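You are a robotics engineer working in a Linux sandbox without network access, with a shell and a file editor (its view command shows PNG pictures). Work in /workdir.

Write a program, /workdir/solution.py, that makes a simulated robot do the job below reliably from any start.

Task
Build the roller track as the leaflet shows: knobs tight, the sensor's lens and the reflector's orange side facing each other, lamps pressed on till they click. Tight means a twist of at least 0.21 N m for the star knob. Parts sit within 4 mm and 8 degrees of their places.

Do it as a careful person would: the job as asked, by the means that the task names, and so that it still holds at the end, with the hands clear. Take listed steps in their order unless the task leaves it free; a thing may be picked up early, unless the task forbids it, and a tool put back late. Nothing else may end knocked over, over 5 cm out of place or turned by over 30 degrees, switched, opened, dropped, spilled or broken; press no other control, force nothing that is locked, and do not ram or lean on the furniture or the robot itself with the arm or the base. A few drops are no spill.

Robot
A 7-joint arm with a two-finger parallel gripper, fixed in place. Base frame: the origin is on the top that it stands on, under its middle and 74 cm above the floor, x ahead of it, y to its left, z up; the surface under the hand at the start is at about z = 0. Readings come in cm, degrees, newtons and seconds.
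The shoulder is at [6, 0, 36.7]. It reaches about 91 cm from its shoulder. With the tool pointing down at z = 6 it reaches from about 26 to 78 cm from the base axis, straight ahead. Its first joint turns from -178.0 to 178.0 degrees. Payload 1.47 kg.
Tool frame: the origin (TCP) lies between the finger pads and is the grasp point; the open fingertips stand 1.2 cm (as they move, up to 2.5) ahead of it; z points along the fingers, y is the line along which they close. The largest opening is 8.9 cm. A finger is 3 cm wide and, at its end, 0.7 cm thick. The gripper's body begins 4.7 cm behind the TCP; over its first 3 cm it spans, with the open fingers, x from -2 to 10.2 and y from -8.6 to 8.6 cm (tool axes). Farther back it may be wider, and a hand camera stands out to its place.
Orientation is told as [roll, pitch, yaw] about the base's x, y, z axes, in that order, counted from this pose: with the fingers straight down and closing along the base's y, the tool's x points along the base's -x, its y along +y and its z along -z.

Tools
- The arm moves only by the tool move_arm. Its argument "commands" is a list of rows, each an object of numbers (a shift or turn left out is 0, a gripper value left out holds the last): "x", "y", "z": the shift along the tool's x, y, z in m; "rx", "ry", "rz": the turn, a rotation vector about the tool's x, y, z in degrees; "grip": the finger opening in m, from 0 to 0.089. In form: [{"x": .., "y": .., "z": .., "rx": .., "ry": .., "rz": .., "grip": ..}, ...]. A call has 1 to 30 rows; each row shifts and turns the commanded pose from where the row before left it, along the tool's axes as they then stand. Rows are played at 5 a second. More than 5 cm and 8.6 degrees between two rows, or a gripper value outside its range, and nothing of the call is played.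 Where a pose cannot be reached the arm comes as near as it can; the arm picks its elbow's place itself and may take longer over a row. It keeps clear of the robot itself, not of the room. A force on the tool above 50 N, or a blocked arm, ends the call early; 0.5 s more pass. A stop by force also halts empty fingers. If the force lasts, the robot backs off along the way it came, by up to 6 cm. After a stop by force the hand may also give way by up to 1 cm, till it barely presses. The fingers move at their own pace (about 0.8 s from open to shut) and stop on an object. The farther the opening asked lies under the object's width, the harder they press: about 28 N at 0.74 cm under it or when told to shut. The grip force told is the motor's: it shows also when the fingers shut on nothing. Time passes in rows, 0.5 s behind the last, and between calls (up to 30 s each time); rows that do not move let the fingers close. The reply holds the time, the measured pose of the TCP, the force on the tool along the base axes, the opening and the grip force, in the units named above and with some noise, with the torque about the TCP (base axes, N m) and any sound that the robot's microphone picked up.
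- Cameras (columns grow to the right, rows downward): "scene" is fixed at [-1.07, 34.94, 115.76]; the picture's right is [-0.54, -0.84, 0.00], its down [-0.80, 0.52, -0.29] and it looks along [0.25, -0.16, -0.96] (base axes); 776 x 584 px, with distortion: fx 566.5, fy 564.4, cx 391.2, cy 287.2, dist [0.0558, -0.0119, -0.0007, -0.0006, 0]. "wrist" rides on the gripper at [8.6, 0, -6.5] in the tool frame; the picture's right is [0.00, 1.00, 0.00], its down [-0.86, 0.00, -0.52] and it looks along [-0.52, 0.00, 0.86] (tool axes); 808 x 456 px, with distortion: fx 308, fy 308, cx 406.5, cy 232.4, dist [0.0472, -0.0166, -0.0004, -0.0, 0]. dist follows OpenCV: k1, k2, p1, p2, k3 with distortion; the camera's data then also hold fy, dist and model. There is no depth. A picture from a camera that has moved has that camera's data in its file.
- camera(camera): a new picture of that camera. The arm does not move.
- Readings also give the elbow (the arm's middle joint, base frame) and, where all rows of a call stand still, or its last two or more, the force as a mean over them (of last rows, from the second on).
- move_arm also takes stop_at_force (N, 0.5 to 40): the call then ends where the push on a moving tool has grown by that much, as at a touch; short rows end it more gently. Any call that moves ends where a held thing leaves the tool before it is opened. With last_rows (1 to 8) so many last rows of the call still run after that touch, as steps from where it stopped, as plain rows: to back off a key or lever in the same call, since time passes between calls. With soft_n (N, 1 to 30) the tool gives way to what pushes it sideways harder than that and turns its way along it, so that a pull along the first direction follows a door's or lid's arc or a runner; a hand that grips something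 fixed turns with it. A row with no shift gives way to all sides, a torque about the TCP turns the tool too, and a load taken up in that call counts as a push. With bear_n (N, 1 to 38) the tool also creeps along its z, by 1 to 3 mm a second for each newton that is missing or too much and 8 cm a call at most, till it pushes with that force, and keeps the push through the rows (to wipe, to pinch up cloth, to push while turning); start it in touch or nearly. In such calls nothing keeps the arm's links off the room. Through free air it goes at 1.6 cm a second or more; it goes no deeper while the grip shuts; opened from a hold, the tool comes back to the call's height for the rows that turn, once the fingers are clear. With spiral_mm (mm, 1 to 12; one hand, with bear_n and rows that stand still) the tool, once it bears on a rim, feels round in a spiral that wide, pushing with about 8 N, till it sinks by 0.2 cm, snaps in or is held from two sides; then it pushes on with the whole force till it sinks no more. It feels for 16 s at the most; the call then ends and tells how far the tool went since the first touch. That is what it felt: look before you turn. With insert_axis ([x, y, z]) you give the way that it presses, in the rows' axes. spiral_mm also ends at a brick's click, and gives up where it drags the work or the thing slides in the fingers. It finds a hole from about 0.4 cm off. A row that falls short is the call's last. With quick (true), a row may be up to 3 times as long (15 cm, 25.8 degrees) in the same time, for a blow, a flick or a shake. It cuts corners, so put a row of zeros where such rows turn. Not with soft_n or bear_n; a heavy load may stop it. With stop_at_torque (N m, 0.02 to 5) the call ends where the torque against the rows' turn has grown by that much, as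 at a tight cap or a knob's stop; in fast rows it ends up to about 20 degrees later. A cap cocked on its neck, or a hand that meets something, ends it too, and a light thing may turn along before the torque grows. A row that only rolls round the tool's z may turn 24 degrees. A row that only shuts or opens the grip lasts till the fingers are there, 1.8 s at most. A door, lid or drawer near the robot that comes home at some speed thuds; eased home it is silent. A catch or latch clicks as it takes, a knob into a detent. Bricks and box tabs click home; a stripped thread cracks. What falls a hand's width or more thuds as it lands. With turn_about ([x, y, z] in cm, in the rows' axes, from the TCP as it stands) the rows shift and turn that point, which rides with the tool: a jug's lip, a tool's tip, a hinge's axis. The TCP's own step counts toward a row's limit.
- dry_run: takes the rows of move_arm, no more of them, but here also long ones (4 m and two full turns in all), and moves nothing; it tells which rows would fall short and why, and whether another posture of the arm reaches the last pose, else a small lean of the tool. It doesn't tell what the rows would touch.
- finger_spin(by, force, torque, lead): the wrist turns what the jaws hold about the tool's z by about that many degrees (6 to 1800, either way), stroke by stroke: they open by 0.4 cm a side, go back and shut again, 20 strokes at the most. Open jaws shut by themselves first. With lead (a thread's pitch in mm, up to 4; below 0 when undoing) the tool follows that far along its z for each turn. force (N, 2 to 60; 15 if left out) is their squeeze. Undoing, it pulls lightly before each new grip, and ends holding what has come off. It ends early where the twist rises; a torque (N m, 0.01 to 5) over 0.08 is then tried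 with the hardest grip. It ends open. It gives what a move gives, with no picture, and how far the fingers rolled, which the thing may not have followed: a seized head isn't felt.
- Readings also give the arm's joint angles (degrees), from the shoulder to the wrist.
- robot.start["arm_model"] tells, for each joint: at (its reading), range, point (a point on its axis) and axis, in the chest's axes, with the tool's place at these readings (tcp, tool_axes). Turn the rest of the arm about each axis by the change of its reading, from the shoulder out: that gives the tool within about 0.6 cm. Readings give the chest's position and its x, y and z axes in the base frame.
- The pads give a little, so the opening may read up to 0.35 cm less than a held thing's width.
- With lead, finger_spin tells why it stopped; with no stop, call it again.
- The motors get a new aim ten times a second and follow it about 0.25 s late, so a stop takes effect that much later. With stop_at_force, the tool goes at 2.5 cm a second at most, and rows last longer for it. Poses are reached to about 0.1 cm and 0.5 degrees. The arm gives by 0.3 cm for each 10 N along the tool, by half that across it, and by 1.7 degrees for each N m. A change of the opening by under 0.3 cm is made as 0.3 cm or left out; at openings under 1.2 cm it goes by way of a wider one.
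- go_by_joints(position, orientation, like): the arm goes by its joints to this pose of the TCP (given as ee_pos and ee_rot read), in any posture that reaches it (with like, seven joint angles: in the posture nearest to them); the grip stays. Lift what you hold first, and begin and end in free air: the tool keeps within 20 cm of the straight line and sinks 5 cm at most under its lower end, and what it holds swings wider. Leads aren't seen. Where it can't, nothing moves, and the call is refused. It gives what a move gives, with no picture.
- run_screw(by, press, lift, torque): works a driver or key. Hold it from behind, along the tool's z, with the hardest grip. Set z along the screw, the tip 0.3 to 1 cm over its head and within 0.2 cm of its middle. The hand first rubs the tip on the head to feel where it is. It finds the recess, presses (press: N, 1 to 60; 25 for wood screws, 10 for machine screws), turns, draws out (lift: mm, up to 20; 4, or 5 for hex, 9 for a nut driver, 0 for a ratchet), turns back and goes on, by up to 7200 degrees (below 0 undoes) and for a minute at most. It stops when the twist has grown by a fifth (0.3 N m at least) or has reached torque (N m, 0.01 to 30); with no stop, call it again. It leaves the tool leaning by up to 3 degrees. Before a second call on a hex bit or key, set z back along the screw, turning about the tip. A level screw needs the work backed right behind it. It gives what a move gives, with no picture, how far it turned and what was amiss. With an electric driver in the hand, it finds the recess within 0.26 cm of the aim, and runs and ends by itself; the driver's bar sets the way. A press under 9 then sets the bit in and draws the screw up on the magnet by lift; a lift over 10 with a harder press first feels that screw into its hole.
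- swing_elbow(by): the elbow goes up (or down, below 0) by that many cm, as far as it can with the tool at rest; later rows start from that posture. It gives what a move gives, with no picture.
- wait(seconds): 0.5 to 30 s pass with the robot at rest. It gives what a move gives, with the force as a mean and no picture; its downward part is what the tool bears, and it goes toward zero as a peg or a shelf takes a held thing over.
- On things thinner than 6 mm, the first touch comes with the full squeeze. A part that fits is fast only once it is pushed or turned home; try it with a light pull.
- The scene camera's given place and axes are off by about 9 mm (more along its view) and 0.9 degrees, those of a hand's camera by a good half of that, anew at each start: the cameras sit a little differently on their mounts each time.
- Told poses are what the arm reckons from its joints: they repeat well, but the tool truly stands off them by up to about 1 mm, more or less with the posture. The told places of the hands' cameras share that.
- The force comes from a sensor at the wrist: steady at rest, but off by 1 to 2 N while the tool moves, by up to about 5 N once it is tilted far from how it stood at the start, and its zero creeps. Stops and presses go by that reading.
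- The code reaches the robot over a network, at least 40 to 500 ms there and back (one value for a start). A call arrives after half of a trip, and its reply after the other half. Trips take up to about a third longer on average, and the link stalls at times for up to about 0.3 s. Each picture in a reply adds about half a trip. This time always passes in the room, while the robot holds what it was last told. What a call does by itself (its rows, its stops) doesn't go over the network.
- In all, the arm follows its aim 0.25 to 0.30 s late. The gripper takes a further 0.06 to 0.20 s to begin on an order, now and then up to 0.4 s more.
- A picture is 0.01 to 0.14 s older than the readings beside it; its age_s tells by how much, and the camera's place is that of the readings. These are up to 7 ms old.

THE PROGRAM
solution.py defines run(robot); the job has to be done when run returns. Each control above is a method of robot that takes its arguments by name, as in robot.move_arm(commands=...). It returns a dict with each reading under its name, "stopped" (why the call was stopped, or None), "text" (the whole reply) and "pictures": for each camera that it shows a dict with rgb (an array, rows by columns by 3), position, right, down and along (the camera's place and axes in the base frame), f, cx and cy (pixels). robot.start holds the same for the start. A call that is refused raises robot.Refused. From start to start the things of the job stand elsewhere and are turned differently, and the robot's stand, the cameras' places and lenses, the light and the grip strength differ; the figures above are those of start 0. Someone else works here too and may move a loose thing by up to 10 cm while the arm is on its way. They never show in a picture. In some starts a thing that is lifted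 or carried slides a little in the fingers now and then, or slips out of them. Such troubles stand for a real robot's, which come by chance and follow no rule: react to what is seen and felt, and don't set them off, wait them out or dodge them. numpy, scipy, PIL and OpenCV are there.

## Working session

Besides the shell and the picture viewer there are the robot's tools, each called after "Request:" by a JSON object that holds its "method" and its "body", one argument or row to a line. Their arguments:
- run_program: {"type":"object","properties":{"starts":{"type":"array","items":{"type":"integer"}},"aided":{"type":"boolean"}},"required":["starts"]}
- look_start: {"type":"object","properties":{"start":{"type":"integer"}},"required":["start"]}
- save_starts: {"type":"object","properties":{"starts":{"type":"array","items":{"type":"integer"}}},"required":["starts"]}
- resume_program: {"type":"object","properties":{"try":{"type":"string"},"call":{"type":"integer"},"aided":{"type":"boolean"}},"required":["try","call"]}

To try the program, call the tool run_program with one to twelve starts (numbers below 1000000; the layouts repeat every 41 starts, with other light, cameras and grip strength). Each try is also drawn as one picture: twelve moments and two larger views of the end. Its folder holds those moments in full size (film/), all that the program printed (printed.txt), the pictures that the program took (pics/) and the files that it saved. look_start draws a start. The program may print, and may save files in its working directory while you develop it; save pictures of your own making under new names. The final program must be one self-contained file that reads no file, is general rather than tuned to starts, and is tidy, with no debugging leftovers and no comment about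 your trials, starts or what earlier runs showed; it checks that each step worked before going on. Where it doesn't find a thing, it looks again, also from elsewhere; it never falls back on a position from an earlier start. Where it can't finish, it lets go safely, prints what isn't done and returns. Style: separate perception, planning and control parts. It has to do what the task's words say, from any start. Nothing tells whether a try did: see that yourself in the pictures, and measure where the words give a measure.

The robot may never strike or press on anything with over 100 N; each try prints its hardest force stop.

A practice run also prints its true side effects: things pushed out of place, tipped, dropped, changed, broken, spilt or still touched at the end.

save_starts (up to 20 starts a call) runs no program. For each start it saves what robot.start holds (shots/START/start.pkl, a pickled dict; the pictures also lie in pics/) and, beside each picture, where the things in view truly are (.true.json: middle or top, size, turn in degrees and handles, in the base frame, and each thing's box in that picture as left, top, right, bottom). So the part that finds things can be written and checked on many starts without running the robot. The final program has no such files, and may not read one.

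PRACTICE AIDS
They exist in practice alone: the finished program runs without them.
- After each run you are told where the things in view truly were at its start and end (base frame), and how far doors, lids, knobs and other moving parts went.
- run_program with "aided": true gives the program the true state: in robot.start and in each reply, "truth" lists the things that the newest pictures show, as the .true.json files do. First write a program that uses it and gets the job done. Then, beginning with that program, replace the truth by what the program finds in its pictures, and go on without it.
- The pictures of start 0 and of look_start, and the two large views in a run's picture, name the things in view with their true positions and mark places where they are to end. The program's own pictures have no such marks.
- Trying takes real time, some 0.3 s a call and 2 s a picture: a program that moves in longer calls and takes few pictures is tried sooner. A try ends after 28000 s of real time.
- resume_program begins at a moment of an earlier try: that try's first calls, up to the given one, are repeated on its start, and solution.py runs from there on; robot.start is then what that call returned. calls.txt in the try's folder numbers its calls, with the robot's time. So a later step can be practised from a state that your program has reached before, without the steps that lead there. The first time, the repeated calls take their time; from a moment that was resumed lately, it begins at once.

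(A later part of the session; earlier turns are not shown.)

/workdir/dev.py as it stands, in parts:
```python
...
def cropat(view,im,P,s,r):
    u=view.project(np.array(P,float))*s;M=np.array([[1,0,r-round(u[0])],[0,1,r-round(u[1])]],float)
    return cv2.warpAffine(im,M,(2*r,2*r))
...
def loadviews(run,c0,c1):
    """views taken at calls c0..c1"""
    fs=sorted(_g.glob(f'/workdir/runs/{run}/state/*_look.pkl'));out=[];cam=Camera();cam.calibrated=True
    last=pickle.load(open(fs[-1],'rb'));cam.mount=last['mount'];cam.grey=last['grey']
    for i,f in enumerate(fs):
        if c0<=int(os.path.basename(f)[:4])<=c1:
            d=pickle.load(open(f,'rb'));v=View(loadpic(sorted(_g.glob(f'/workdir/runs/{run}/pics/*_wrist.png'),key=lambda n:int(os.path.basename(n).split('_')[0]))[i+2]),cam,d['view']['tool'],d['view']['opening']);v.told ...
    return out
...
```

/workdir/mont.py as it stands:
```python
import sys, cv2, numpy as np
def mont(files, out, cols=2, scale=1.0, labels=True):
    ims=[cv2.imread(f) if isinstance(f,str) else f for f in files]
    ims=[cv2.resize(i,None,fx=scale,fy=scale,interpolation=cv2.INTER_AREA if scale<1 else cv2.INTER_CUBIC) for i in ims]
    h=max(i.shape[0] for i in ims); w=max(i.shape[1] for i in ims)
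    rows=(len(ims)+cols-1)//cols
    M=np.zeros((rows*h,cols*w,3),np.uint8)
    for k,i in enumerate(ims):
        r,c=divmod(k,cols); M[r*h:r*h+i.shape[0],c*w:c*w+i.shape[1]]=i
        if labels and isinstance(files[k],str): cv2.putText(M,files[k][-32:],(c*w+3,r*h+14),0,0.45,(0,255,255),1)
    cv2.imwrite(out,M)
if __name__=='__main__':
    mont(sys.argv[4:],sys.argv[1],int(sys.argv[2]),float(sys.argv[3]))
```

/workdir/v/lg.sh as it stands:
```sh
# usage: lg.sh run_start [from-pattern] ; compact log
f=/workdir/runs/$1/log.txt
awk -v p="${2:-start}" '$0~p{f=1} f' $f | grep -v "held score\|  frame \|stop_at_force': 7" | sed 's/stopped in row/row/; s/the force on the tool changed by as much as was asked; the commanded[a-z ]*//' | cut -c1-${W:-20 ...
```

```bash
cd /workdir && W=250 bash v/lg.sh 033_start16 "FAULT" | head -120
```

```text
   514 #273    FAULT injected end stop hover (0, 10, 0) 10
   524 #277  SETBACK the end stop slipped out of the fingers []
   529 #279   look_again ['end stop'] [ 0.07 -8.75  2.  ]
   548 #293    DISPLACED ['roller 5', 'roller 6']
   548 #293    search 5 views cpu 24.04 [('steel roller', [-0.5, 9.1, 1.3], 0.03, 0.56), ('steel roller', [-0.0, -12.6, 2.1], 0.0, 0.5)] MISSING ['end stop']
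   548 #293    search 5 views cpu 8.56 [('end stop', [0.2, -4.2, 6.8], 0.04, 0.66)]  []
   548 #293  ADVANCE roller 5
   548 #293   MOVE guide rail at [  2.6 -25.    1.2] -> [-20.  36.   0.] lean 0,0 cost 1.1,0.4,0.3 op 2.1,2.1 ways 2
   584 #297    refit approach guide rail score 0.9 moved [0.02 0.09] err [-0.04  0.02 -0.01]
   590 #299    grasped w 0.29
   612 #312    lowered, above 0.03
   618 #315    refit leave guide rail score 0.96 moved [0.06 0.36] err [-0.01 -0.04 -0.01]
   618 #315  ADVANCE roller 5
   618 #315   MOVE end stop at [ 0.2 -4.2  6.8] -> [-9. 36.  5.] lean 2,60 cost 4.3,1.0,17.0 op 8.8,8.2 ways 2
   645 #321    refit approach end stop score 0.63 moved [0.03 0.25] err [-0.07 -0.06  0.13]
   653 #323        move_arm {} [ 0.4  -3.99  9.25] w 0.0 F [0.1, -1.3, -0.6] row 1: the held thing left the tool; the commanded pose is now the measured one [] [] 
   656 #324  SETBACK the fingers did not close on the end stop [('end stop', array([ 0.2, -4.2,  6.8]))]
   659 #325   look_again ['end stop'] [ 0.19 -4.18  6.84]
   681 #343    search 5 views cpu 9.49 [('end stop', [0.4, -0.8, 6.8], 0.14, 0.68)]  []
   681 #343  ADVANCE roller 5
   681 #343   MOVE end stop at [ 0.4 -0.8  6.8] -> [-9. 36.  5.] lean 8,60 cost 5.4,1.3,16.9 op 8.8,8.2 ways 2
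   699 #348    refit approach end stop score 0.69 moved [0.05 0.11] err [-0.06 -0.05  0.12]
   706 #350        move_arm {} [ 3.57 -1.03  9.32] w 2.52 F [-0.3, -1.2, 0.4] row 1: the force on the tool passed its limit at 50 N (the readings are from af [] [] 
   707 #351  SETBACK the fingers did not close on the end stop [('end stop', array([ 0.4, -0.8,  6.8]))]
   711 #352   look_again ['end stop'] [ 0.41 -0.77  6.83]
   734 #370    search 5 views cpu 0.74 [('end stop', [0.5, -1.0, 6.8], 0.06, 0.75)]  []
   734 #370  ADVANCE roller 5
   734 #370   MOVE end stop at [ 0.5 -1.   6.8] -> [-9. 36.  5.] lean 13,61 cost 5.8,1.7,17.1 op 8.8,7.8 ways 2
   747 #376    refit approach end stop score 0.58 moved [0.13 0.17] err [0.06 0.01 0.09]
   753 #378    grasped w 7.0
   772 #389    lowered, above 0.04
   778 #392    refit leave end stop score 0.07 moved [0.46 0.12] err [-1.28  0.55  2.23]
   778 #392  SETBACK the end stop does not sit as it should [('end stop', array([-8.4, 35.5,  5.2]))]
   778 #392   look_again ['end stop'] [-8.39 35.53  5.23]
   798 #408    search 5 views cpu 3.11 [('end stop', [-7.2, 34.9, 3.0], -0.01, 0.81)]  []
   798 #408  ADVANCE roller 5
   798 #408   planned False cpu 35.24
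   798 #408  SURVEY
   855 #436    search 12 views cpu 5.11 [('guide rail', [-21.1, 36.1, 1.2], 1.0, 0.94), ('guide rail', [-2.1, -32.7, 1.9], 0.14, 0.63), ('end stop', [-7.2, 35.0, 3.0], -0.01, 0.83), ('steel roller', [0.1, -0.6, 5.4], 0.0, 0.72), ('steel roller', [0.1
   855 #436   look_again ['sensor'] [-27.1  -50.96   4.01]
   879 #448    search 17 views cpu 0.91 [('sensor', [-27.1, -51.0, 4.0], 1.0, 0.71)]  []
   879 #448    search 12 views cpu 0.49 []  []
   879 #448  ADVANCE roller 5
   879 #448  ADVANCE roller 6
   879 #448  ADVANCE end stop
   879 #448   MOVE end stop at [-7.2 35.   3. ] -> [-9. 36.  5.] lean 0,60 cost 4.3,1.8,16.9 op 8.8,8.2 ways 2
   888 #454    refit approach end stop score 0.63 moved [0.06 0.77] err [-0.09 -0.06  0.06]
   894 #456    grasped w 7.0
   895 #457        move_arm {'stop_at_force': 15} [-7.23 35.19  5.72] w 2.4 F [-1.7, -1.9, 9.0] row 2: [] [] 
   895 #457  SETBACK the end stop slipped out of the fingers []
   902 #459   look_again ['end stop'] [-7.23 35.19  2.  ]
   917 #471    search 5 views cpu 2.53 [('end stop', [-3.0, 35.6, 3.1], 0.05, 0.67)]  []
   917 #471  ADVANCE end stop
   917 #471   MOVE end stop at [-3.  35.6  3.1] -> [-9. 36.  5.] lean 3,60 cost 4.3,1.2,16.9 op 8.8,8.2 ways 2
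   925 #475    refit approach end stop score 0.6 moved [0.05 0.33] err [-0.03 -0.02  0.06]
   932 #477        move_arm {} [-3.06 35.98  5.6 ] w 0.0 F [-0.8, -1.7, 1.2] row 1: the held thing left the tool; the commanded pose is now the measured one [] [] 
   934 #478  SETBACK the fingers did not close on the end stop [('end stop', array([-2.9, 35.7,  3.1]))]
   938 #479   look_again ['end stop'] [-2.93 35.67  3.06]
   952 #491    search 5 views cpu 2.51 [('end stop', [0.6, 36.0, 3.1], 0.04, 0.69)]  []
   952 #491  ADVANCE end stop
   952 #491   MOVE end stop at [ 0.6 36.   3.1] -> [-9. 36.  5.] lean 3,60 cost 5.4,1.4,16.9 op 8.8,8.2 ways 2
   961 #495    refit approach end stop score 0.6 moved [0.05 0.14] err [-0.02 -0.09  0.05]
   968 #497        move_arm {} [ 0.61 39.32  5.63] w 0.0 F [-0.7, -1.3, 0.7] row 1: the force on the tool passed its limit at 50 N (the readings are from af [] [] 
   970 #498  SETBACK the fingers did not close on the end stop [('end stop', array([ 0.7, 36. ,  3. ]))]
   974 #499   look_again ['end stop'] [ 0.67 35.99  3.05]
   988 #511    search 5 views cpu 2.38 [('end stop', [4.0, 36.1, 3.1], -0.05, 0.7)]  []
   988 #511  ADVANCE end stop
   988 #511   MOVE end stop at [ 4.  36.1  3.1] -> [-9. 36.  5.] lean 3,60 cost 4.3,1.3,16.9 op 8.8,8.2 ways 2
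   996 #515    refit approach end stop score 0.61 moved [0.03 0.09] err [-0.09 -0.    0.05]
  1006 #518  SETBACK the fingers did not close on the end stop [('end stop', array([ 4. , 36.1,  3. ]))]
  1010 #519   look_again ['end stop'] [ 4.01 36.08  3.05]
  1024 #531    search 5 views cpu 2.53 [('end stop', [7.7, 36.1, 3.1], 0.05, 0.69)]  []
  1024 #531  ADVANCE end stop
  1024 #531   MOVE end stop at [ 7.7 36.1  3.1] -> [-9. 36.  5.] lean 3,60 cost 5.4,1.5,16.9 op 8.8,8.2 ways 2
  1033 #535    refit approach end stop score 0.59 moved [0.02 0.2 ] err [-0.05 -0.04  0.05]
  1042 #538  SETBACK the fingers did not close on the end stop [('end stop', array([ 7.7, 36.1,  3.1]))]
  1046 #539   look_again ['end stop'] [ 7.75 36.14  3.05]
  1062 #552    search 5 views cpu 2.49 [('end stop', [11.5, 36.0, 3.1], -0.05, 0.68)]  []
  1062 #552  ADVANCE end stop
  1062 #552   MOVE end stop at [11.5 36.   3.1] -> [-9. 36.  5.] lean 3,60 cost 4.3,1.4,16.9 op 8.8,8.2 ways 2
  1070 #556    refit approach end stop score 0.58 moved [0.03 0.17] err [-0.12  0.01  0.05]
  1078 #559  SETBACK the fingers did not close on the end stop [('end stop', array([11.5, 36. ,  3.1]))]
  1082 #560   look_again ['end stop'] [11.48 35.99  3.05]
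  1098 #573    search 5 views cpu 6.66 [] MISSING ['end stop']
  1098 #573    search 5 views cpu 5.45 [('end stop', [15.2, 35.9, 3.1], 0.04, 0.68)]  []
  1098 #573  ADVANCE end stop
  1098 #573   MOVE end stop at [15.2 35.9  3.1] -> [-9. 36.  5.] lean 2,60 cost 4.3,2.6,16.9 op 8.8,8.2 ways 2
  1116 #577    refit approach end stop score 0.61 moved [0.05 0.07] err [-0.15  0.    0.05]
  1125 #580  SETBACK the fingers did not close on the end stop [('end stop', array([15.1, 36. ,  3.1]))]
  1129 #581   look_again ['end stop'] [15.15 35.97  3.05]
  1144 #594    search 5 views cpu 2.49 [('end stop', [18.7, 35.8, 3.1], 0.06, 0.67)]  []
  1144 #594  ADVANCE end stop
  1144 #594   MOVE end stop at [18.7 35.8  3.1] -> [-9. 36.  5.] lean 3,60 cost 5.4,1.7,16.9 op 8.8,8.2 ways 2
  1153 #598    refit approach end stop score 0.66 moved [0.04 0.09] err [-0.05  0.04  0.11]
  1162 #601  SETBACK the fingers did not close on the end stop [('end stop', array([18.7, 35.8,  3.1]))]
  1166 #602   look_again ['end stop'] [18.74 35.81  3.11]
  1182 #615    search 5 views cpu 2.61 [('end stop', [22.1, 35.4, 3.0], 0.03, 0.72)]  []
  1182 #615  ADVANCE far guide rail
  1182 #615   MOVE guide rail at [-21.1  36.1   1.2] -> far guide rail lean 0,0 cost 0.3,0.3,1.1 op 2.1,2.1 ways 2
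  1190 #619    refit approach guide rail score 0.97 moved [0.07 0.25] err [-0.01 -0.02 -0.01]
  1196 #621    grasped w 0.29
  1215 #631    lowered, above 0.02
  1220 #634    refit leave guide rail score 0.93 moved [0.08 0.13] err [-0.09  0.05 -0.02]
  1220 #634  ADVANCE near guide rail
  1220 #634   MOVE guide rail at [ -2.1 -32.7   1.9] -> [ -3. -29.   2.] lean 8,45 cost 4.3,0.9,10.5 op 2.1,1.5 ways 2
  1227 #638    refit approach guide rail score 0.34 moved [0.13 0.1 ] err [ 0.09 -0.33  0.69]
  1227 #638  SETBACK the guide rail is not where it was [('guide rail', array([ -2.1, -32.7,   1.9]))]
  1227 #638   look_again ['guide rail'] [ -2.1  -32.74   1.9 ]
  1243 #650     REFUSED go_by_joints it found no way there; nothing moved [ 64.  30. -61. 159.  67.   0. -37.] [ 72.  48. -22. 165. 105. -29.  28.] [ 28. -14.  13.]
  1249 #652    search 5 views cpu 1.85 [('guide rail', [-2.2, -32.4, 1.2], 1.0, 0.9)]  []
  1249 #652  ADVANCE near guide rail
  1249 #652   MOVE guide rail at [ -2.2 -32.4   1.2] -> near guide rail lean 0,0 cost 0.3,1.2,2.7 op 2.1,2.1 ways 2
  1264 #660    refit approach guide rail score 0.9 moved [0.03 0.07] err [-0.08 -0.05  0.  ]
  1264 #660    refit strays reflector score 0.28 moved [0.13 0.2 ] err [-0.03 -0.09 -0.01]
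  1270 #662    grasped w 0.29
  1291 #672    lowered, above -0.03
  1297 #675    refit leave guide rail score 0.86 moved [0.17 0.07] err [-0.02  0.11 -0.02]
  1297 #675  ADVANCE star knob 1
  1297 #675   MOVE star knob at [-33.   38.9   1.5] -> [-33.  39.   0.] lean 40,50 cost 0.7,6.0,6.3 op 4.8,4.8 ways 2
  1308 #682    refit approach star knob score 0.7 moved [0.05 0.63] err [-0.11 -0.13 -0.02]
```

```bash
cd /workdir && W=250 bash v/lg.sh 033_start23 "FAULT" | head -24;  W=250 bash v/lg.sh 033_start23 "ADVANCE reflector" | head -60
```

```text
   587 #311    FAULT injected guide rail hover (-1.5, 0, 0) 0
   592 #315  SETBACK the guide rail slipped out of the fingers []
   595 #317   look_again ['guide rail'] [ 6.41 -9.34  2.01]
   612 #328     REFUSED go_by_joints it found no way there; nothing moved [ 86. -11. -52. 158.  52.  -4. -37.] [ 83.  42.  -4. 167.  96. -46.  34.] [31.  1. 14.]
   616 #330     REFUSED go_by_joints it found no way there; nothing moved [ 70.  23. -10. 165.  80. -35.  13.] [ 83.  42.  -4. 167.  96. -46.  34.] [31.  1. 14.]
   621 #332    search 5 views cpu 18.82 [] MISSING ['guide rail']
   621 #332    search 5 views cpu 5.01 [('guide rail', [5.5, 1.6, 8.4], -0.06, 0.64)]  []
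   621 #332  ADVANCE far guide rail
   621 #332   MOVE guide rail at [5.5 1.6 8.4] -> [12. 53.  2.] lean 3,45 cost 4.3,0.5,13.3 op 2.1,1.5 ways 2
   657 #337    refit approach guide rail score 0.76 moved [0.18 0.19] err [0.07 0.11 0.11]
   663 #339    grasped w 0.29
   680 #349    lowered, above -0.17
   686 #352    refit leave guide rail score 0.15 moved [0.9  1.16] err [0.03 0.97 0.86]
   686 #352  SETBACK the guide rail does not sit as it should [('guide rail', array([12.1, 53.1,  2.1]))]
   686 #352   look_again ['guide rail'] [12.1  53.11  2.07]
   703 #364    search 5 views cpu 2.02 [('guide rail', [12.0, 52.2, 1.2], 1.0, 0.98)]  []
   703 #364  ADVANCE far guide rail
   703 #364   MOVE guide rail at [12.  52.2  1.2] -> far guide rail lean 0,0 cost 0.3,1.1,1.2 op 2.1,2.1 ways 2
   711 #368    refit approach guide rail score 0.93 moved [0.01 0.2 ] err [-0.08  0.05 -0.02]
   717 #370    grasped w 0.29
   740 #381    lowered, above -0.11
   745 #384    refit leave guide rail score 0.95 moved [0.06 0.32] err [-0.01  0.1  -0.03]
   745 #384  ADVANCE near guide rail
   745 #384   MOVE guide rail at [ -1.4 -54.5   1.2] -> near guide rail lean 0,0 cost 0.3,2.9,2.4 op 2.1,2.1 ways 2
  1824 #641  ADVANCE reflector
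  1824 #641   look_again ['reflector'] [ -5.86 -32.35   1.59]
  1845 #654    search 5 views cpu 3.59 [('reflector', [-5.9, -32.4, 1.6], 0.0, 0.67)]  []
  1845 #654  ADVANCE reflector
  1845 #654   MOVE reflector at [ -5.9 -32.4   1.6] -> [-25. -51.   2.] lean 0,0 cost 0.8,0.2,0.1 op 3.0,3.0 ways 2
  1858 #658    refit approach reflector score 0.26 moved [0.2  0.53] err [-0.02  0.19 -0.04]
  1858 #658  SETBACK the reflector is not where it was [('reflector', array([ -5.9, -32.4,   1.6]))]
  1858 #658   look_again ['reflector'] [ -5.89 -32.36   1.58]
  1878 #671    search 5 views cpu 3.34 [('reflector', [-5.9, -32.3, 1.6], 0.0, 0.49, 'front?')]  []
  1878 #671  ADVANCE reflector
  1878 #671   look_again ['reflector'] [ -5.86 -32.35   1.58]
  1900 #684    search 5 views cpu 14.05 [] MISSING ['reflector']
  1900 #684    search 5 views cpu 19.61 [] MISSING ['reflector']
  1900 #684  ADVANCE reflector
  1900 #684   planned False cpu 0.0
  1900 #684  SURVEY
  1964 #713    search 12 views cpu 7.34 [('green lamp', [22.4, -40.7, 2.1], 1.0, 0.78), ('sensor', [-17.2, -43.4, 4.0], 1.0, 0.57), ('red lamp', [19.8, -48.2, 1.8], 1.0, 0.79), ('reflector', [-5.9, -32.3, 1.6], 0.0, 0.64)]  []
  1964 #713   look_again ['sensor'] [-17.16 -43.4    4.01]
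  1993 #725    search 17 views cpu 1.67 [('sensor', [-17.1, -43.5, 4.0], 1.0, 0.71)]  []
  1993 #725    search 12 views cpu 0.63 []  []
  1993 #725  ADVANCE reflector
  1993 #725   MOVE reflector at [ -5.9 -32.3   1.6] -> [-25. -51.   2.] lean 0,0 cost 0.8,0.2,0.1 op 3.0,3.0 ways 2
  2003 #729    refit approach reflector score 0.2 moved [0.04 0.28] err [-0.    0.04 -0.02]
  2003 #729  SETBACK the reflector is not where it was [('reflector', array([ -5.9, -32.3,   1.6]))]
  2003 #729   look_again ['reflector'] [ -5.9  -32.33   1.59]
  2024 #742    search 5 views cpu 3.91 [('reflector', [-5.9, -32.4, 1.6], 0.0, 0.44, 'front?')]  []
  2024 #742  ADVANCE reflector
  2024 #742   look_again ['reflector'] [ -5.87 -32.37   1.58]
  2047 #755    search 5 views cpu 11.67 [] MISSING ['reflector']
  2047 #755    search 5 views cpu 15.48 [] MISSING ['reflector']
  2047 #755  ADVANCE reflector
  2047 #755   planned False cpu 0.0
  2047 #755  SURVEY
  2111 #785    search 12 views cpu 6.39 [('green lamp', [22.4, -40.7, 2.1], 1.0, 0.78), ('sensor', [-17.1, -43.4, 4.0], 1.0, 0.54, 'front?'), ('red lamp', [19.8, -48.2, 1.8], 1.0, 0.77), ('reflector', [-5.9, -32.3, 1.6], 0.0, 0.6)]  []
  2111 #785   look_again ['sensor'] [-17.12 -43.39   4.02]
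  2138 #798    search 17 views cpu 1.48 [('sensor', [-17.2, -43.5, 4.0], 1.0, 0.72)]  []
  2138 #798    search 12 views cpu 0.56 []  []
  2138 #798  ADVANCE reflector
  2138 #798   MOVE reflector at [ -5.9 -32.3   1.6] -> [-25. -51.   2.] lean 0,0 cost 0.8,0.2,0.1 op 3.0,3.0 ways 2
  2148 #802    refit approach reflector score 0.21 moved [0.04 0.69] err [-0.03  0.05 -0.02]
  2148 #802  SETBACK the reflector is not where it was [('reflector', array([ -5.9, -32.3,   1.6]))]
  2148 #802   look_again ['reflector'] [ -5.9  -32.34   1.59]
  2168 #815    search 5 views cpu 3.11 [('reflector', [-5.9, -32.3, 1.6], 0.0, 0.45, 'front?')]  []
  2168 #815  ADVANCE reflector
  2168 #815   look_again ['reflector'] [ -5.85 -32.34   1.59]
  2189 #828    search 5 views cpu 3.44 [('reflector', [-5.9, -32.4, 1.6], 0.0, 0.64)]  []
  2189 #828  ADVANCE sensor
  2189 #828   MOVE sensor at [-17.2 -43.5   4. ] -> sensor lean 0,0 cost 0.0,1.0,1.7 op 3.8,3.8 ways 2
  2200 #832    refit approach sensor score 0.48 moved [0.04 2.26] err [-0.06 -0.06 -0.03]
  2200 #832    refit strays reflector score 0.26 moved [0.01 0.28] err [-0.03  0.   -0.04]
  2206 #834    grasped w 2.02
  2228 #846    lowered, above 0.16
  2233 #849    refit leave sensor score 0.64 moved [0.07 0.23] err [ 0.    0.1  -0.01]
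  2233 #849  ADVANCE green lamp
  2233 #849   MOVE green lamp at [ 22.4 -40.7   2.1] -> green lamp lean 0,0 cost 0.0,0.0,0.0 op 5.5,5.5 ways 2
  2244 #856    refit approach green lamp score 0.81 moved [0.09 0.33] 
  2251 #858    grasped w 3.67
  2271 #869    lowered, above 0.02
  2274 #870        move_arm {'bear_n': 28, 'soft_n': 3} [13.74  5.94 14.4 ] w 3.67 F [-0.2, 0.2, 24.4] None ['heard: snap'] [] 51, 2.4, 64.78] joints allow a turn about the tool's z of: [180.0, -220.0] chest position: [-0.02, 0.0, 36.68] chest axes: 
  2280 #873    refit leave green lamp score 0.62 moved [0.05 0.33] 
```

```bash
cd /workdir && W=250 bash v/lg.sh 033_start21 "FAULT" | head -70; grep -B8 -A6 "did not close" runs/033_start21/log.txt | cut -c1-220
```

```text
  1689 #609    FAULT injected green lamp hover (-3, -3, 0) 0
  1694 #611        move_arm {} [10.71  2.98 23.36] w 5.62 F [1.1, -0.3, -0.9] None ['heard: thud'] [] 
  1697 #613  SETBACK the green lamp slipped out of the fingers []
  1700 #615   look_again ['green lamp'] [10.7   2.97  1.98]
  1716 #629    search 5 views cpu 2.71 [] MISSING ['green lamp']
  1716 #629    search 5 views cpu 4.0 [] MISSING ['green lamp']
  1716 #629  SURVEY
  1754 #659    search 12 views cpu 0.99 [('red lamp', [-30.0, 32.9, 1.8], 1.0, 0.78)] MISSING ['green lamp']
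  1754 #659    search 12 views cpu 2.2 [] MISSING ['green lamp']
  1754 #659  ADVANCE green lamp
  1754 #659   planned False cpu 0.0
  1754 #659  SURVEY
  1794 #689    search 12 views cpu 1.98 [('red lamp', [-30.0, 32.9, 1.8], 1.0, 0.56)] MISSING ['green lamp']
  1794 #689   look_again ['red lamp'] [-29.98  32.9    1.81]
  1818 #704    search 17 views cpu 1.09 [('red lamp', [-29.9, 32.9, 1.8], 1.0, 0.74)] MISSING ['green lamp']
  1818 #704    search 12 views cpu 2.14 [('green lamp', [11.3, 4.5, 2.6], -0.0, 0.39)]  []
  1818 #704  ADVANCE green lamp
  1818 #704   planned False cpu 24.51
  1818 #704  SURVEY
  1874 #732    search 12 views cpu 1.17 [('red lamp', [-30.0, 32.9, 1.8], 1.0, 0.82)] MISSING ['green lamp']
  1874 #732    search 12 views cpu 2.87 [] MISSING ['green lamp']
  1874 #732  ADVANCE green lamp
  1874 #732   planned False cpu 0.0
  1874 #732  SURVEY
  1919 #764    search 12 views cpu 2.58 [('red lamp', [-30.0, 32.9, 1.8], 1.0, 0.5)] MISSING ['green lamp']
  1919 #764   look_again ['red lamp'] [-29.96  32.92   1.81]
  1949 #779    search 17 views cpu 1.13 [('red lamp', [-29.9, 32.9, 1.8], 1.0, 0.76)] MISSING ['green lamp']
  1949 #779    search 12 views cpu 2.34 [('green lamp', [11.4, 4.7, 2.6], 0.0, 0.35)]  []
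  1949 #779  ADVANCE green lamp
  1949 #779   planned False cpu 30.15
  1949 #779  SURVEY
  2008 #807    search 12 views cpu 1.64 [('red lamp', [-30.0, 32.9, 1.8], 1.0, 0.76)] MISSING ['green lamp']
  2008 #807    search 12 views cpu 2.35 [] MISSING ['green lamp']
  2008 #807  ADVANCE green lamp
  2008 #807   planned False cpu 0.0
  2008 #807  SURVEY
  2051 #837    search 12 views cpu 1.46 [('red lamp', [-30.0, 32.9, 1.8], 1.0, 0.67)] MISSING ['green lamp']
  2051 #837    search 12 views cpu 2.78 [] MISSING ['green lamp']
  2051 #837  ADVANCE green lamp
  2051 #837   planned False cpu 0.0
  2051 #837  SURVEY
  2090 #866    search 12 views cpu 1.22 [('red lamp', [-30.0, 32.9, 1.8], 1.0, 0.83)] MISSING ['green lamp']
  2090 #866    search 12 views cpu 2.56 [] MISSING ['green lamp']
  2090 #866  ADVANCE green lamp
  2090 #866   planned False cpu 0.0
  2090 #866  SURVEY
  2135 #898    search 12 views cpu 1.41 [('red lamp', [-30.0, 32.9, 1.8], 1.0, 0.62)] MISSING ['green lamp']
  2135 #898    search 12 views cpu 1.67 [('green lamp', [11.4, 4.7, 2.6], -0.0, 0.31)]  []
  2150 #902  END frame [32.53 13.99  0.01] 0.01
   554 #313    held score 0.59 shift [ 0.01 -0.   -0.01] turn [ 0.07  0.03 -0.  ] err [ 0.02 -0.06  0.14]
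   554 #313    frame [ 0.01 -0.04  0.03] [-0.02 -0.03  0.02]
   559 #315        move_arm {'stop_at_force': 7} [-7.87 -4.66  9.32] w 0.3 F [-0.4, 0.2, 1.8] stopped in row 16: the force on the tool changed by as much as was asked; the commanded po [] [] 
   559 #315    lowered, above 0.08
   564 #318    refit leave guide rail score 0.95 moved [0.06 0.46] err [-0.03 -0.05 -0.01]
   564 #318  ADVANCE star knob 1
   564 #318   MOVE star knob at [ 19.8 -40.7   1.5] -> [ 24. -30.   0.] lean 30,60 cost 0.7,2.0,7.7 op 4.8,4.8 ways 2
   580 #327    refit approach star knob score 0.53 moved [0.11 1.5 ] err [-0.11 -0.04 -0.02]
   588 #330  SETBACK the fingers did not close on the star knob [('star knob', array([ 19.7, -40.7,   1.5]))]
   592 #331   look_again ['star knob'] [ 19.66 -40.73   1.47]
   607 #343    search 5 views cpu 0.6 [('star knob', [26.0, -46.1, 1.2], 0.22, 0.81)]  []
   607 #343  ADVANCE star knob 1
   607 #343   MOVE star knob at [ 26.  -46.1   1.2] -> [ 24. -30.   0.] lean 18,60 cost 0.7,0.7,7.7 op 4.8,4.8 ways 2
   615 #347    refit approach star knob score 0.59 moved [0.01 0.48] err [-0.07 -0.05 -0.07]
   620 #349    grasped w 2.92
```

```bash
cd /workdir && W=230 bash v/lg.sh 033_start19 "FAULT" | grep -v "finger_spin\|refit leave\|lowered\|REFUSED" | head -70; grep -c REFUSED runs/033_start19/log.txt; grep "passed its limit" runs/033_start19/log.txt | cut -c1-200
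```

```text
   720 #366    FAULT injected star knob hover (-5, -2, 0) 0
   724 #368        move_arm {} [ 4.99 13.18 20.5 ] w 5.04 F [-0.3, 0.3, 0.6] None ['heard: thud'] [] 
   728 #370  SETBACK the star knob slipped out of the fingers []
   732 #372   look_again ['star knob'] [ 4.99 13.18  2.01]
   753 #386    search 5 views cpu 12.54 [] MISSING ['star knob']
   753 #386    search 5 views cpu 24.01 [] MISSING ['star knob']
   753 #386  SURVEY
   815 #413    search 12 views cpu 14.79 [('green lamp', [9.4, -53.4, 2.1], 1.0, 0.8), ('sensor', [-5.6, -51.1, 1.0], -0.0, 0.62), ('red lamp', [1.3, -54.2, 1.8], 1.0, 0.7), ('reflector', [-12.0, -49.3, 4.0], 1.0, 0.7), ('star kno
   815 #413   look_again ['star knob'] [ 6.85 13.08  2.34]
   855 #428    search 16 views cpu 12.27 [('star knob', [6.0, 3.0, 0.9], 0.07, 0.55)]  []
   855 #428    search 12 views cpu 0.59 []  []
   855 #428  ADVANCE star knob 1
   855 #428   MOVE star knob at [  6.6 -43.2   2.6] -> [-33. -51.   0.] lean 50,40 cost 0.7,6.4,3.4 op 4.8,4.8 ways 2
   891 #432    refit approach star knob score 0.59 moved [0.02 0.45] err [ 0.   -0.07 -0.07]
   898 #434    grasped w 2.91
   925 #449  ADVANCE star knob 1
   925 #449   MOVE star knob at [-33.  -50.8   1.9] -> star knob 1 lean 0,0 cost 0.3,0.0,0.0 op 4.8,4.8 ways 2
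   928 #452    refit approach star knob score 0.73 moved [0.04 0.1 ] err [-0.02 -0.06 -0.07]
   934 #454    grasped w 2.91
  1121 #473  ADVANCE star knob 2
  1121 #473   MOVE star knob at [ 20.3 -49.3   1.5] -> [ 24. -30.  -0.] lean 30,60 cost 0.7,3.3,7.7 op 4.8,4.8 ways 2
  1131 #478    refit approach star knob score 0.6 moved [0.18 0.3 ] err [-0.15  0.03 -0.02]
  1139 #481  SETBACK the fingers did not close on the star knob [('star knob', array([ 20.2, -49.2,   1.5]))]
  1144 #482   look_again ['star knob'] [ 20.17 -49.2    1.49]
  1160 #495    search 5 views cpu 0.6 [('star knob', [29.3, -49.9, 1.5], -0.0, 0.78)]  []
  1160 #495  ADVANCE star knob 2
  1160 #495   MOVE star knob at [ 29.3 -49.9   1.5] -> [ 24. -30.  -0.] lean 50,40 cost 0.7,5.7,3.6 op 4.8,4.8 ways 2
  1171 #499    refit approach star knob score 0.74 moved [0.03 0.22] err [ 0.01 -0.02 -0.02]
  1177 #501    grasped w 2.91
  1203 #516  ADVANCE star knob 2
  1203 #516   MOVE star knob at [ 24.1 -30.    1.9] -> star knob 2 lean 0,0 cost 0.3,0.0,0.0 op 4.8,4.8 ways 2
  1206 #519    refit approach star knob score 0.7 moved [0.05 0.05] 
  1213 #521    grasped w 2.91
  1384 #537  ADVANCE star knob 3
  1384 #537   MOVE star knob at [-18.9 -48.2   1.5] -> [-24. -51.   0.] lean 40,50 cost 0.7,7.6,5.6 op 4.8,4.8 ways 2
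  1396 #541    refit approach star knob score 0.55 moved [0.08 1.89] err [ 0.02 -0.1  -0.01]
  1403 #543    grasped w 3.03
  1427 #557  ADVANCE star knob 3
  1427 #557   MOVE star knob at [-24.1 -51.1   1.9] -> star knob 3 lean 0,0 cost 0.3,0.0,0.4 op 4.8,4.8 ways 2
  1432 #561    refit approach star knob score 0.72 moved [0.09 0.05] err [-0.09 -0.08 -0.07]
  1438 #563    grasped w 3.03
  1632 #582  ADVANCE star knob 4
  1632 #582   planned False cpu 15.7
  1632 #582  SURVEY
  1676 #608    search 12 views cpu 10.76 [('green lamp', [9.4, -53.4, 2.1], 1.0, 0.81), ('sensor', [-5.7, -51.1, 1.0], 0.0, 0.63), ('red lamp', [1.3, -54.2, 1.8], 1.0, 0.78), ('reflector', [-12.0, -49.3, 4.0], 1.0, 0.67), ('star k
  1676 #608   look_again ['star knob'] [-1.25 -5.68  1.69]
  1718 #625    search 17 views cpu 14.49 [] MISSING ['star knob']
  1718 #625    search 12 views cpu 9.94 [('star knob', [-6.7, 4.5, 1.1], -0.03, 0.43)]  []
  1718 #625   look_again ['star knob'] [-6.72  4.49  1.1 ]
  1776 #641    search 16 views cpu 11.18 [('star knob', [-1.1, -10.8, 1.3], -0.17, 0.51)]  []
  1776 #641   look_again ['star knob'] [ -1.05 -10.76   1.32]
  1814 #655        go_by_joints {} [-4.    2.36 16.95] w 8.85 F [-0.1, 0.6, 0.7] the arm was blocked (arm near the robot's body); the commanded pose is now the measured on [] [] 
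  1816 #656        go_by_joints {} [-4.62  1.64 17.19] w 8.85 F [-0.1, 0.7, 0.7] the arm was blocked (arm near the robot's body); the commanded pose is now the measured on [] [] 
  1817 #657        go_by_joints {} [-4.72  1.49 17.27] w 8.85 F [0.1, 0.7, 0.9] the arm was blocked (arm near the robot's body); the commanded pose is now the measured on [] [] 
  1818 #658        go_by_joints {} [-4.84  1.28 17.33] w 8.85 F [0.0, 0.7, 0.7] the arm was blocked (arm near the robot's body); the commanded pose is now the measured on [] [] 
  1819 #659        go_by_joints {} [-5.    1.04 17.43] w 8.85 F [0.2, 0.6, 1.1] the arm was blocked (arm near the robot's body); the commanded pose is now the measured on [] [] 
  1819 #659    search 16 views cpu 11.87 [] MISSING ['star knob']
  1819 #659    search 12 views cpu 8.92 [('star knob', [-6.7, 4.5, 1.1], -0.03, 0.43)]  []
  1819 #659   look_again ['star knob'] [-6.72  4.49  1.1 ]
  1861 #673    search 17 views cpu 17.04 [] MISSING ['star knob']
  1861 #673    search 12 views cpu 12.54 [('star knob', [-7.1, 17.4, 1.9], 1.0, 0.39)]  []
  1861 #673   look_again ['star knob'] [-7.15 17.38  1.94]
  1913 #687    search 17 views cpu 6.6 [('star knob', [4.2, 4.5, 1.5], 0.0, 0.46)]  []
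  1913 #687   look_again ['star knob'] [4.23 4.48 1.49]
  1945 #701    search 17 views cpu 10.57 [('star knob', [6.3, -4.7, 1.3], 0.03, 0.49)]  []
  1945 #701    search 12 views cpu 0.59 []  []
  1945 #701  ADVANCE star knob 4
  1945 #701   planned False cpu 23.52
  1945 #701  SURVEY
  2009 #730    search 12 views cpu 11.73 [('green lamp', [9.4, -53.4, 2.1], 1.0, 0.81), ('sensor', [-5.6, -51.1, 1.0], 0.0, 0.64, 'front?'), ('red lamp', [1.3, -54.3, 1.8], 1.0, 0.7), ('reflector', [-12.0, -49.3, 4.0], 1.0, 0.65),
22
  3406 #1278       go_by_joints {} [-3.05 -8.12  9.38] w 8.61 F [3.5, 5.7, 10.0] the force on the tool passed its limit at 66 N (the readings are from after the stop); the [] [] 
```

```bash
cd /workdir && cat > v/t4.py <<'EOF'
from dev import *
ims=[]
vs=loadviews('033_start19',372,386)
for v in vs:
    im=cv2.convertScaleAbs(np.ascontiguousarray(v.rgb[:,:,::-1]),alpha=1.4)
    ims.append(cropat(v,cv2.resize(im,None,fx=2,fy=2),(37.2,21,6.5),2,200))
    print([ (t['name'],t['centre']) for t in v.truth if 'knob' in t['name']])
vs=loadviews('033_start21',615,629)
for v in vs:
    im=cv2.convertScaleAbs(np.ascontiguousarray(v.rgb[:,:,::-1]),alpha=1.4)
    ims.append(cropat(v,cv2.resize(im,None,fx=2,fy=2),(44,18.5,4.5),2,200))
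cv2.imwrite('v/a.png',np.vstack([np.hstack(ims[:5]),np.hstack(ims[5:10])]))
EOF
./py v/t4.py; cat src/d_vision.py | sed -n 1,300p
```

```text
[('star knob', [37.2, 19.6, 7.2]), ('star knob', [39.1, -34.1, 2.7]), ('star knob', [52.8, -40.2, 1.5])]
[('star knob', [37.2, 19.6, 7.2]), ('star knob', [39.1, -34.1, 2.7]), ('star knob', [52.8, -40.2, 1.5])]
[('star knob', [37.2, 19.6, 7.2]), ('star knob', [39.1, -34.1, 2.7]), ('star knob', [52.8, -40.2, 1.5])]
[('star knob', [37.2, 19.6, 7.2]), ('star knob', [13.6, -39.2, 1.5]), ('star knob', [39.1, -34.1, 2.7])]
[('star knob', [37.2, 19.6, 7.2]), ('star knob', [39.1, -34.1, 2.7]), ('star knob', [52.8, -40.2, 1.5])]


# ======================================================================================
# Perception: pictures, colours and the fitting of shapes to edges
# ======================================================================================

# Paint: hue (degrees), its tolerance, least and greatest saturation.
COLOURS = {BLUE: (221, 16, 0.30, 2), CYAN: (202, 10, 0.40, 2), YELLOW: (45, 9, 0.56, 2),
           ORANGE: (22, 9, 0.66, 2), RED: (1, 12, 0.48, 2), GREEN: (133, 20, 0.24, 2), WOOD: (32, 9, 0.26, 0.66)}


def ramp(value, zero, one):
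    return np.clip((value - zero) / (one - zero), 0, 1)


def sample(image, pixels):
    """Values of an image at pixel positions given in an array of any shape."""
    flat = pixels.reshape(-1, 2).astype(np.float32)
    rows = -(-len(flat) // 1024)
    grid = np.resize(flat, (rows, 1024, 2))
    values = cv2.remap(image, grid, None, cv2.INTER_LINEAR, borderMode=cv2.BORDER_REPLICATE)
    return values.reshape(rows * 1024, -1)[:len(flat)].reshape(pixels.shape[:-1] + image.shape[2:])


class Camera:
    """What is learnt about a camera: how it truly sits, and how the grey table looks in it."""

    def __init__(self):
        self.mount = np.eye(4)
        self.grey = None
        self.calibrated = False

    def balance(self, pictures):
        pixels = np.concatenate([cv2.blur(rgb, (5, 5))[::4, ::4].reshape(-1, 3) for rgb in pictures]) + 1.0
        pixels = pixels[pixels.mean(1) > 0.6 * np.median(pixels)]
        tint = np.log(pixels / pixels.mean(1, keepdims=True))
        centre = np.zeros(3)
        for reach in (0.25, 0.12, 0.06, 0.04):
            close = length(tint - centre) < reach
            centre = np.median(tint[close], axis=0)
        self.grey = np.median(pixels[close], axis=0)


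class View:
    """One picture, with the pose that it was taken from."""

    def __init__(self, picture, camera, tool=None, opening=None):
        self.rgb, self.camera, self.tool, self.opening = np.ascontiguousarray(picture['rgb']), camera, tool, opening
        axes = Rotation.from_matrix(np.array([picture['right'], picture['down'], picture['along']]).T)
        self.told = pose(picture['position'], axes.as_matrix())
        self.slack = np.zeros(6)
        self.focal = np.array([picture['f'], picture.get('fy', picture['f'])])
        self.middle = np.array([picture['cx'], picture['cy']])
        self.bend = np.array(picture.get('dist', np.zeros(5)), float)
        self.size = np.array(self.rgb.shape[1::-1])
        self.maps, self.telling = {}, {}
        self.depth = self.behind = None
        self.update()

    def update(self):
        self.pose = nudged(self.told @ self.camera.mount, self.slack)
        self.eye = self.pose[:3, 3]

    def project(self, points):
        local = (points - self.eye) @ self.pose[:3, :3]
        depth = np.maximum(local[..., 2], 1e-3)
        x, y = local[..., 0] / depth, local[..., 1] / depth
        square = np.minimum(x * x + y * y, 2.8)
        k1, k2, p1, p2, k3 = self.bend
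        scale = 1 + square * (k1 + square * (k2 + square * k3))
        skew = np.where(square < 2.8, 1.0, 0.0)
        return self.middle + self.focal * np.stack([x * scale + skew * (2 * p1 * x * y + p2 * (square + 2 * x * x)),
                                                    y * scale + skew * (2 * p2 * x * y + p1 * (square + 2 * y * y))], -1)

    def rays(self, pixels):
        matrix = np.array([[self.focal[0], 0, self.middle[0]], [0, self.focal[1], self.middle[1]], [0, 0, 1]])
        flat = cv2.undistortPoints(np.array(pixels, float).reshape(-1, 1, 2), matrix, self.bend).reshape(-1, 2)
        return unit(np.c_[flat, np.ones(len(flat))]) @ self.pose[:3, :3].T

    def shows(self, pixels, border=3):
        """Whether pixels lie in the picture; before calibration, the fingers' corner is left out."""
        column, row, (width, height) = pixels[..., 0], pixels[..., 1], self.size
        inside = (column > border) & (column < width - 1 - border) & (row > border) & (row < height - 1 - border)
        if self.tool is not None and not self.camera.calibrated:
            inside &= (row < 0.55 * height) | (np.abs(column / width - 0.5) < 0.07)
        return inside

    def fingers(self, grow=0.12):
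        if self.tool is None or not self.camera.calibrated:
            return FRAME[:0]
        return finger_shapes(self.opening, grow).at(nudged(self.tool, np.r_[self.slack[:3], 0, 0, 0]))

    def image(self):
        """The picture, slightly smoothed, in units of the table's grey."""
        if 'image' not in self.maps:
            self.maps['image'] = cv2.GaussianBlur((self.rgb / self.camera.grey).astype(np.float32), (0, 0), 0.7)
        return self.maps['image']

    def likeness(self, paint, pixels):
        """How well the colours at pixels go with a paint, from 0 to 1."""
        if paint not in self.maps:
            self.maps[paint] = np.round(255 * self.paint_map(paint)).astype(np.uint8)
        return sample(self.maps[paint], pixels) / np.float32(255)

    def paint_map(self, paint):
        hue, saturation, value = cv2.split(cv2.cvtColor(self.image(), cv2.COLOR_RGB2HSV))
        saturation = saturation * value / (value + 0.04)
        if paint in COLOURS:
            middle, spread, low, high = COLOURS[paint]
            return (ramp(np.abs(wrapped(hue - middle)), spread + 3, spread - 3) * ramp(value, 0.08, 0.18)
                    * ramp(saturation, low - 0.07, low + 0.07) * ramp(saturation, high + 0.07, high - 0.07))
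        if paint == BLACK:
            return ramp(value, 0.62, 0.38) * ramp(saturation * value, 0.17, 0.09)
        if paint == WHITE:
            return ramp(saturation, 0.36, 0.2) * ramp(value, 0.3, 0.5)
        if paint == PAPER:
            red, _, blue = cv2.split(cv2.blur(self.image(), (3, 3)))
            warmth = (red - blue) / (value + 0.05)
            return ramp(warmth, 0.005, 0.04) * ramp(warmth, 0.22, 0.15)
        if paint == BRIGHT:
            usual = cv2.medianBlur(np.clip(value * 100, 1, 255).astype(np.uint8), int(4000 / self.eye[2]) | 1) / 100
            return ramp(value / np.maximum(usual, 0.95 * np.median(value)), 1.08, 1.25) * ramp(saturation, 0.3, 0.18)
        size = 0.3 * self.focal[0] / self.eye[2]
        change = np.hypot(*np.gradient(cv2.GaussianBlur(np.log(value + 0.1), (0, 0), size / 2))) * size
        return ramp(cv2.GaussianBlur(change, (0, 0), size), 0.04, 0.14) * ramp(saturation * value, 0.25, 0.12)

    def learn_backdrop(self, known):
        """Notes how far the known things are, and their paints, at every third pixel."""
        columns, rows = np.meshgrid(*(np.arange(1, size, 3) for size in self.size))
        solid = known + self.fingers(0.2)
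        strips = np.array_split(self.rays(np.stack([columns, rows], -1)), 8)
        depth, piece, _ = map(np.concatenate, zip(*(solid.cast(self.eye, strip) for strip in strips)))
        self.depth = ndimage.minimum_filter(depth.reshape(rows.shape), 2)
        self.behind = np.where(piece < 0, PLAIN, solid.paint[piece]).reshape(rows.shape)
        self.telling = {}

    def reaches(self, points):
        """Whether points are in the picture and in front of the backdrop; their pixels and backdrop cells."""
        pixels = self.project(points)
        row, column = (np.clip(pixels[..., 1 - i] / 3, 0, size - 1).astype(int) for i, size in enumerate(self.depth.shape))
        ahead = length(points - self.eye) < self.depth[row, column] + 0.6
        return self.shows(pixels) & ahead, pixels, (row, column)

    def testimony(self, points, paint):
        """How much the view has to say on whether points bear a paint, and what it says."""
        if paint not in self.telling:
            alike = [PAPER, paint] + ([METAL, BLACK] if paint in (BRIGHT, SHINY) else [])
            self.telling[paint] = ~ndimage.maximum_filter(np.isin(self.behind, alike), 3)
        seen, pixels, cells = self.reaches(points)
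        return seen & self.telling[paint][cells], self.likeness(paint, pixels)


class Contour:
    """The edges of a solid that a view should show, and where the picture has them."""

    def __init__(self, solid, view, others=None, gap=4.0, fingers=None):
        self.view = view
        scale = length(solid.centre - view.eye).mean() / view.focal[0]
        points, tangents = solid.outline(view.eye, gap * scale)
        keep = view.shows(view.project(points))
        points, tangents = points[keep], tangents[keep]
        rays = unit(points - view.eye)
        depth = length(points - view.eye)
        across = np.cross(rays, tangents)
        fingers = view.fingers() if fingers is None else fingers
        scene = union([solid, fingers] + ([] if others is None else [others]))
        keep = (solid.cast(view.eye, rays)[0] > depth - 0.06) & (length(across) > 0.25)
        keep &= scene[len(solid):].cast(view.eye, rays)[0] > depth - 0.5
        points, tangents, rays, depth, across = (a[keep] for a in (points, tangents, rays, depth, unit(across)))
        sides = []
        for sign in (-1, 1):
            beside = unit(rays + sign * across * 1.6 / view.focal[0])
            far, piece, normal = scene.cast(view.eye, beside)
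            hit = view.eye + beside * np.minimum(far, 1e3)[:, None]
            sides.append((piece, normal, hit, np.where(piece < 0, PLAIN, scene.paint[piece])))
        (piece_a, normal_a, hit_a, paint_a), (piece_b, normal_b, hit_b, paint_b) = sides
        own = np.stack([(piece >= 0) & (piece < len(solid)) for piece in (piece_a, piece_b)], 1)
        on_finger = np.stack([(piece >= len(solid)) & (piece < len(solid) + len(fingers))
                              for piece in (piece_a, piece_b)], 1).any(1)
        crease = ((normal_a * normal_b).sum(1) < 0.8) | (np.abs(((hit_a - hit_b) * normal_a).sum(1)) > 0.25)
        border = (paint_a != paint_b) | ~own.all(1)
        keep = own.any(1) & (border | crease) & ~(on_finger & (paint_a == paint_b))
        self.points, self.border, self.own = points[keep], border[keep], own[keep]
        self.paints = np.stack([paint_a, paint_b], 1)[keep]
        self.pixels = view.project(self.points)
        self.along = unit(view.project(self.points + 0.01 * tangents[keep]) - self.pixels)
        self.normal = self.along[:, ::-1] * (1, -1)
        toward = view.project(self.points + 0.01 * across[keep]) - self.pixels
        self.normal *= np.sign((self.normal * toward).sum(1))[:, None]
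        self.slope = np.stack([((view.project(self.points + 0.01 * axis) - self.pixels) * self.normal).sum(1) * 100
                               for axis in np.eye(3)], 1)

    def search(self, reach):
        """Offsets (pixels, along the normals) of the best edges within reach, and their quality."""
        if not len(self.points):
            return np.zeros(0), np.zeros(0)
        steps = np.arange(-np.ceil(reach) - 3, np.ceil(reach) + 4)
        line = self.pixels[:, None] + steps[:, None] * self.normal[:, None]
        colour = np.mean([sample(self.view.image(), line + aside * self.along[:, None])
                          for aside in (-1.5, 0, 1.5)], 0)
        change = colour[:, 2:] - colour[:, :-2]
        light = change.mean(2, keepdims=True)
        size = np.sqrt(light[..., 0] ** 2 + 1.5 * ((change - light) ** 2).sum(2))
        before, here, after = size[:, 1:-3], size[:, 2:-2], size[:, 3:-1]
        strength = here / (colour[:, 3:-3].mean(2) + 0.15)
        quality = np.where((here >= before) & (here > after), ramp(strength, 0.04, 0.2) + 0.3 * np.minimum(strength, 1), 0)
        for paint in np.unique(self.paints):
            if paint < METAL:
                rows = (self.paints == paint).any(1)
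                like = self.view.likeness(paint, line[rows])
                for side, seen in enumerate((like[:, 1:-5], like[:, 5:-1])):
                    expected = (self.paints[rows, side] == paint)[:, None]
                    mine = self.own[rows, side][:, None]
                    quality[rows] *= np.where(expected, np.where(mine, 0.1 + 0.9 * seen, 0.6 + 0.4 * seen),
                                              1 - (0.4 if paint in (PAPER, BLACK, WHITE) else 0.75) * seen)
        best = (quality * np.exp(-(steps[3:-3] / reach) ** 2)).argmax(1)
        pick = np.arange(len(best)), best
        fine = 0.5 * (before[pick] - after[pick]) / (before[pick] - 2 * here[pick] + after[pick] - 1e-6)
        return steps[3:-3][best] + np.clip(fine, -0.5, 0.5), np.minimum(quality[pick], 1)

    def rows(self, origin):
        """How the edges move along their normals when the solid is nudged about origin."""
        return np.c_[self.slope, np.cross(self.points - origin, self.slope)]


def robust_step(rows, offsets, weights, scale, stiffness, pull):
    """The step that best explains the offsets, held to pull by the stiffness matrix."""
    step = np.zeros(rows.shape[1])
    for widen in (2.0, 1.3, 1.0, 1.0):
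        weight = weights / (1 + ((offsets - rows @ step) / (scale * widen)) ** 2) ** 2 / (4 * scale) ** 2
        normal = rows.T @ (rows * weight[:, None]) + stiffness
        step = np.linalg.solve(normal, rows.T @ (weight * offsets) + stiffness @ pull)
    return step, normal


def stiffness_of(shift, turn, axes=np.eye(3)):
    """Stiffness that lets a pose stray by about shift (cm) and turn (degrees) along the axes."""
    matrix = np.zeros((6, 6))
    matrix[:3, :3] = axes / (np.ones(3) * shift) ** 2 @ axes.T
    matrix[3:, 3:] = axes / np.radians(np.ones(3) * turn) ** 2 @ axes.T
    return matrix


def fit(shape, start, views, others, stiffness, reaches=(10, 6, 4, 2.5, 2), gap=4.0, pivot=None, anchor=None):
    """Moves a shape from start onto its edges; gives the pose and the share of its border found."""
    middle = pose(shape.centre.mean(0) if pivot is None else pivot)
    here, anchor = start @ middle, (start if anchor is None else anchor) @ middle
    shape = shape.at(inverse(middle))
    found = 0.0
    for reach in reaches:
        contours = [Contour(shape.at(here), view, others, gap) for view in views]
        if sum(len(contour.points) for contour in contours) < 8:
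            return start, 0.0
        rows = np.concatenate([contour.rows(here[:3, 3]) for contour in contours])
        border = np.concatenate([contour.border for contour in contours])
        offsets, quality = map(np.concatenate, zip(*(contour.search(reach) for contour in contours)))
        step, _ = robust_step(rows, offsets, quality * np.where(border, 1, 0.4), max(0.6, reach / 3), stiffness,
                              difference(here, anchor))
        here = nudged(here, step)
        found = (border * ramp(quality, 0.05, 0.4) * ramp(np.abs(offsets - rows @ step), 1.8, 0.8)).sum() / (border.sum() + 4)
    return here @ inverse(middle), found


def calibrate(frame, views, camera, reaches=(22, 16, 11, 8, 5, 4, 3, 2, 2)):
    """Finds the frame's pose and the camera's true seat together, from views of the frame."""
    count = len(views)
    stiffness = np.zeros((12 + 6 * count,) * 2)
    stiffness[:6, :6] = stiffness_of((5, 5, 0.05), (0.03, 0.03, 10))
    stiffness[6:12, 6:12] = stiffness_of(0.6, 1.0)
    for reach in reaches:
        rows, offsets, weights = [], [], []
        for i, view in enumerate(views):
            contour = Contour(FRAME.at(frame), view, gap=5.0)
            offset, quality = contour.search(reach)
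            block = np.zeros((len(offset), len(stiffness)))
            own = -contour.rows(view.eye)
            block[:, :6] = contour.rows(frame[:3, 3])
            block[:, 6:12] = np.c_[own[:, :3] @ view.told[:3, :3], own[:, 3:] @ view.told[:3, :3]]
            block[:, 12 + 6 * i:18 + 6 * i] = own
            stiffness[12 + 6 * i:18 + 6 * i, 12 + 6 * i:18 + 6 * i] = stiffness_of(0.05, 0.06)
            rows.append(block)
            offsets.append(offset)
            weights.append(quality * np.where(contour.border, 1, 0.3 if reach < 6 else 0))
        rows, offsets, weights = map(np.concatenate, (rows, offsets, weights))
        level = flat_pose(*frame[:2, 3], heading(frame[:3, 0]))
        pull = np.concatenate([difference(frame, level), difference(camera.mount, np.eye(4))]
                              + [-view.slack for view in views])
        step, _ = robust_step(rows, offsets, weights, max(0.5, reach / 3), stiffness, pull)
        frame, camera.mount = nudged(frame, step[:6]), nudged(camera.mount, step[6:12])
        camera.calibrated = camera.calibrated or reach < 5
        for i, view in enumerate(views):
            view.slack = view.slack + step[12 + 6 * i:18 + 6 * i]
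            view.update()
    return frame, (weights * (np.abs(offsets - rows @ step) < 1)).sum() / (weights.sum() + 1e-6)
```

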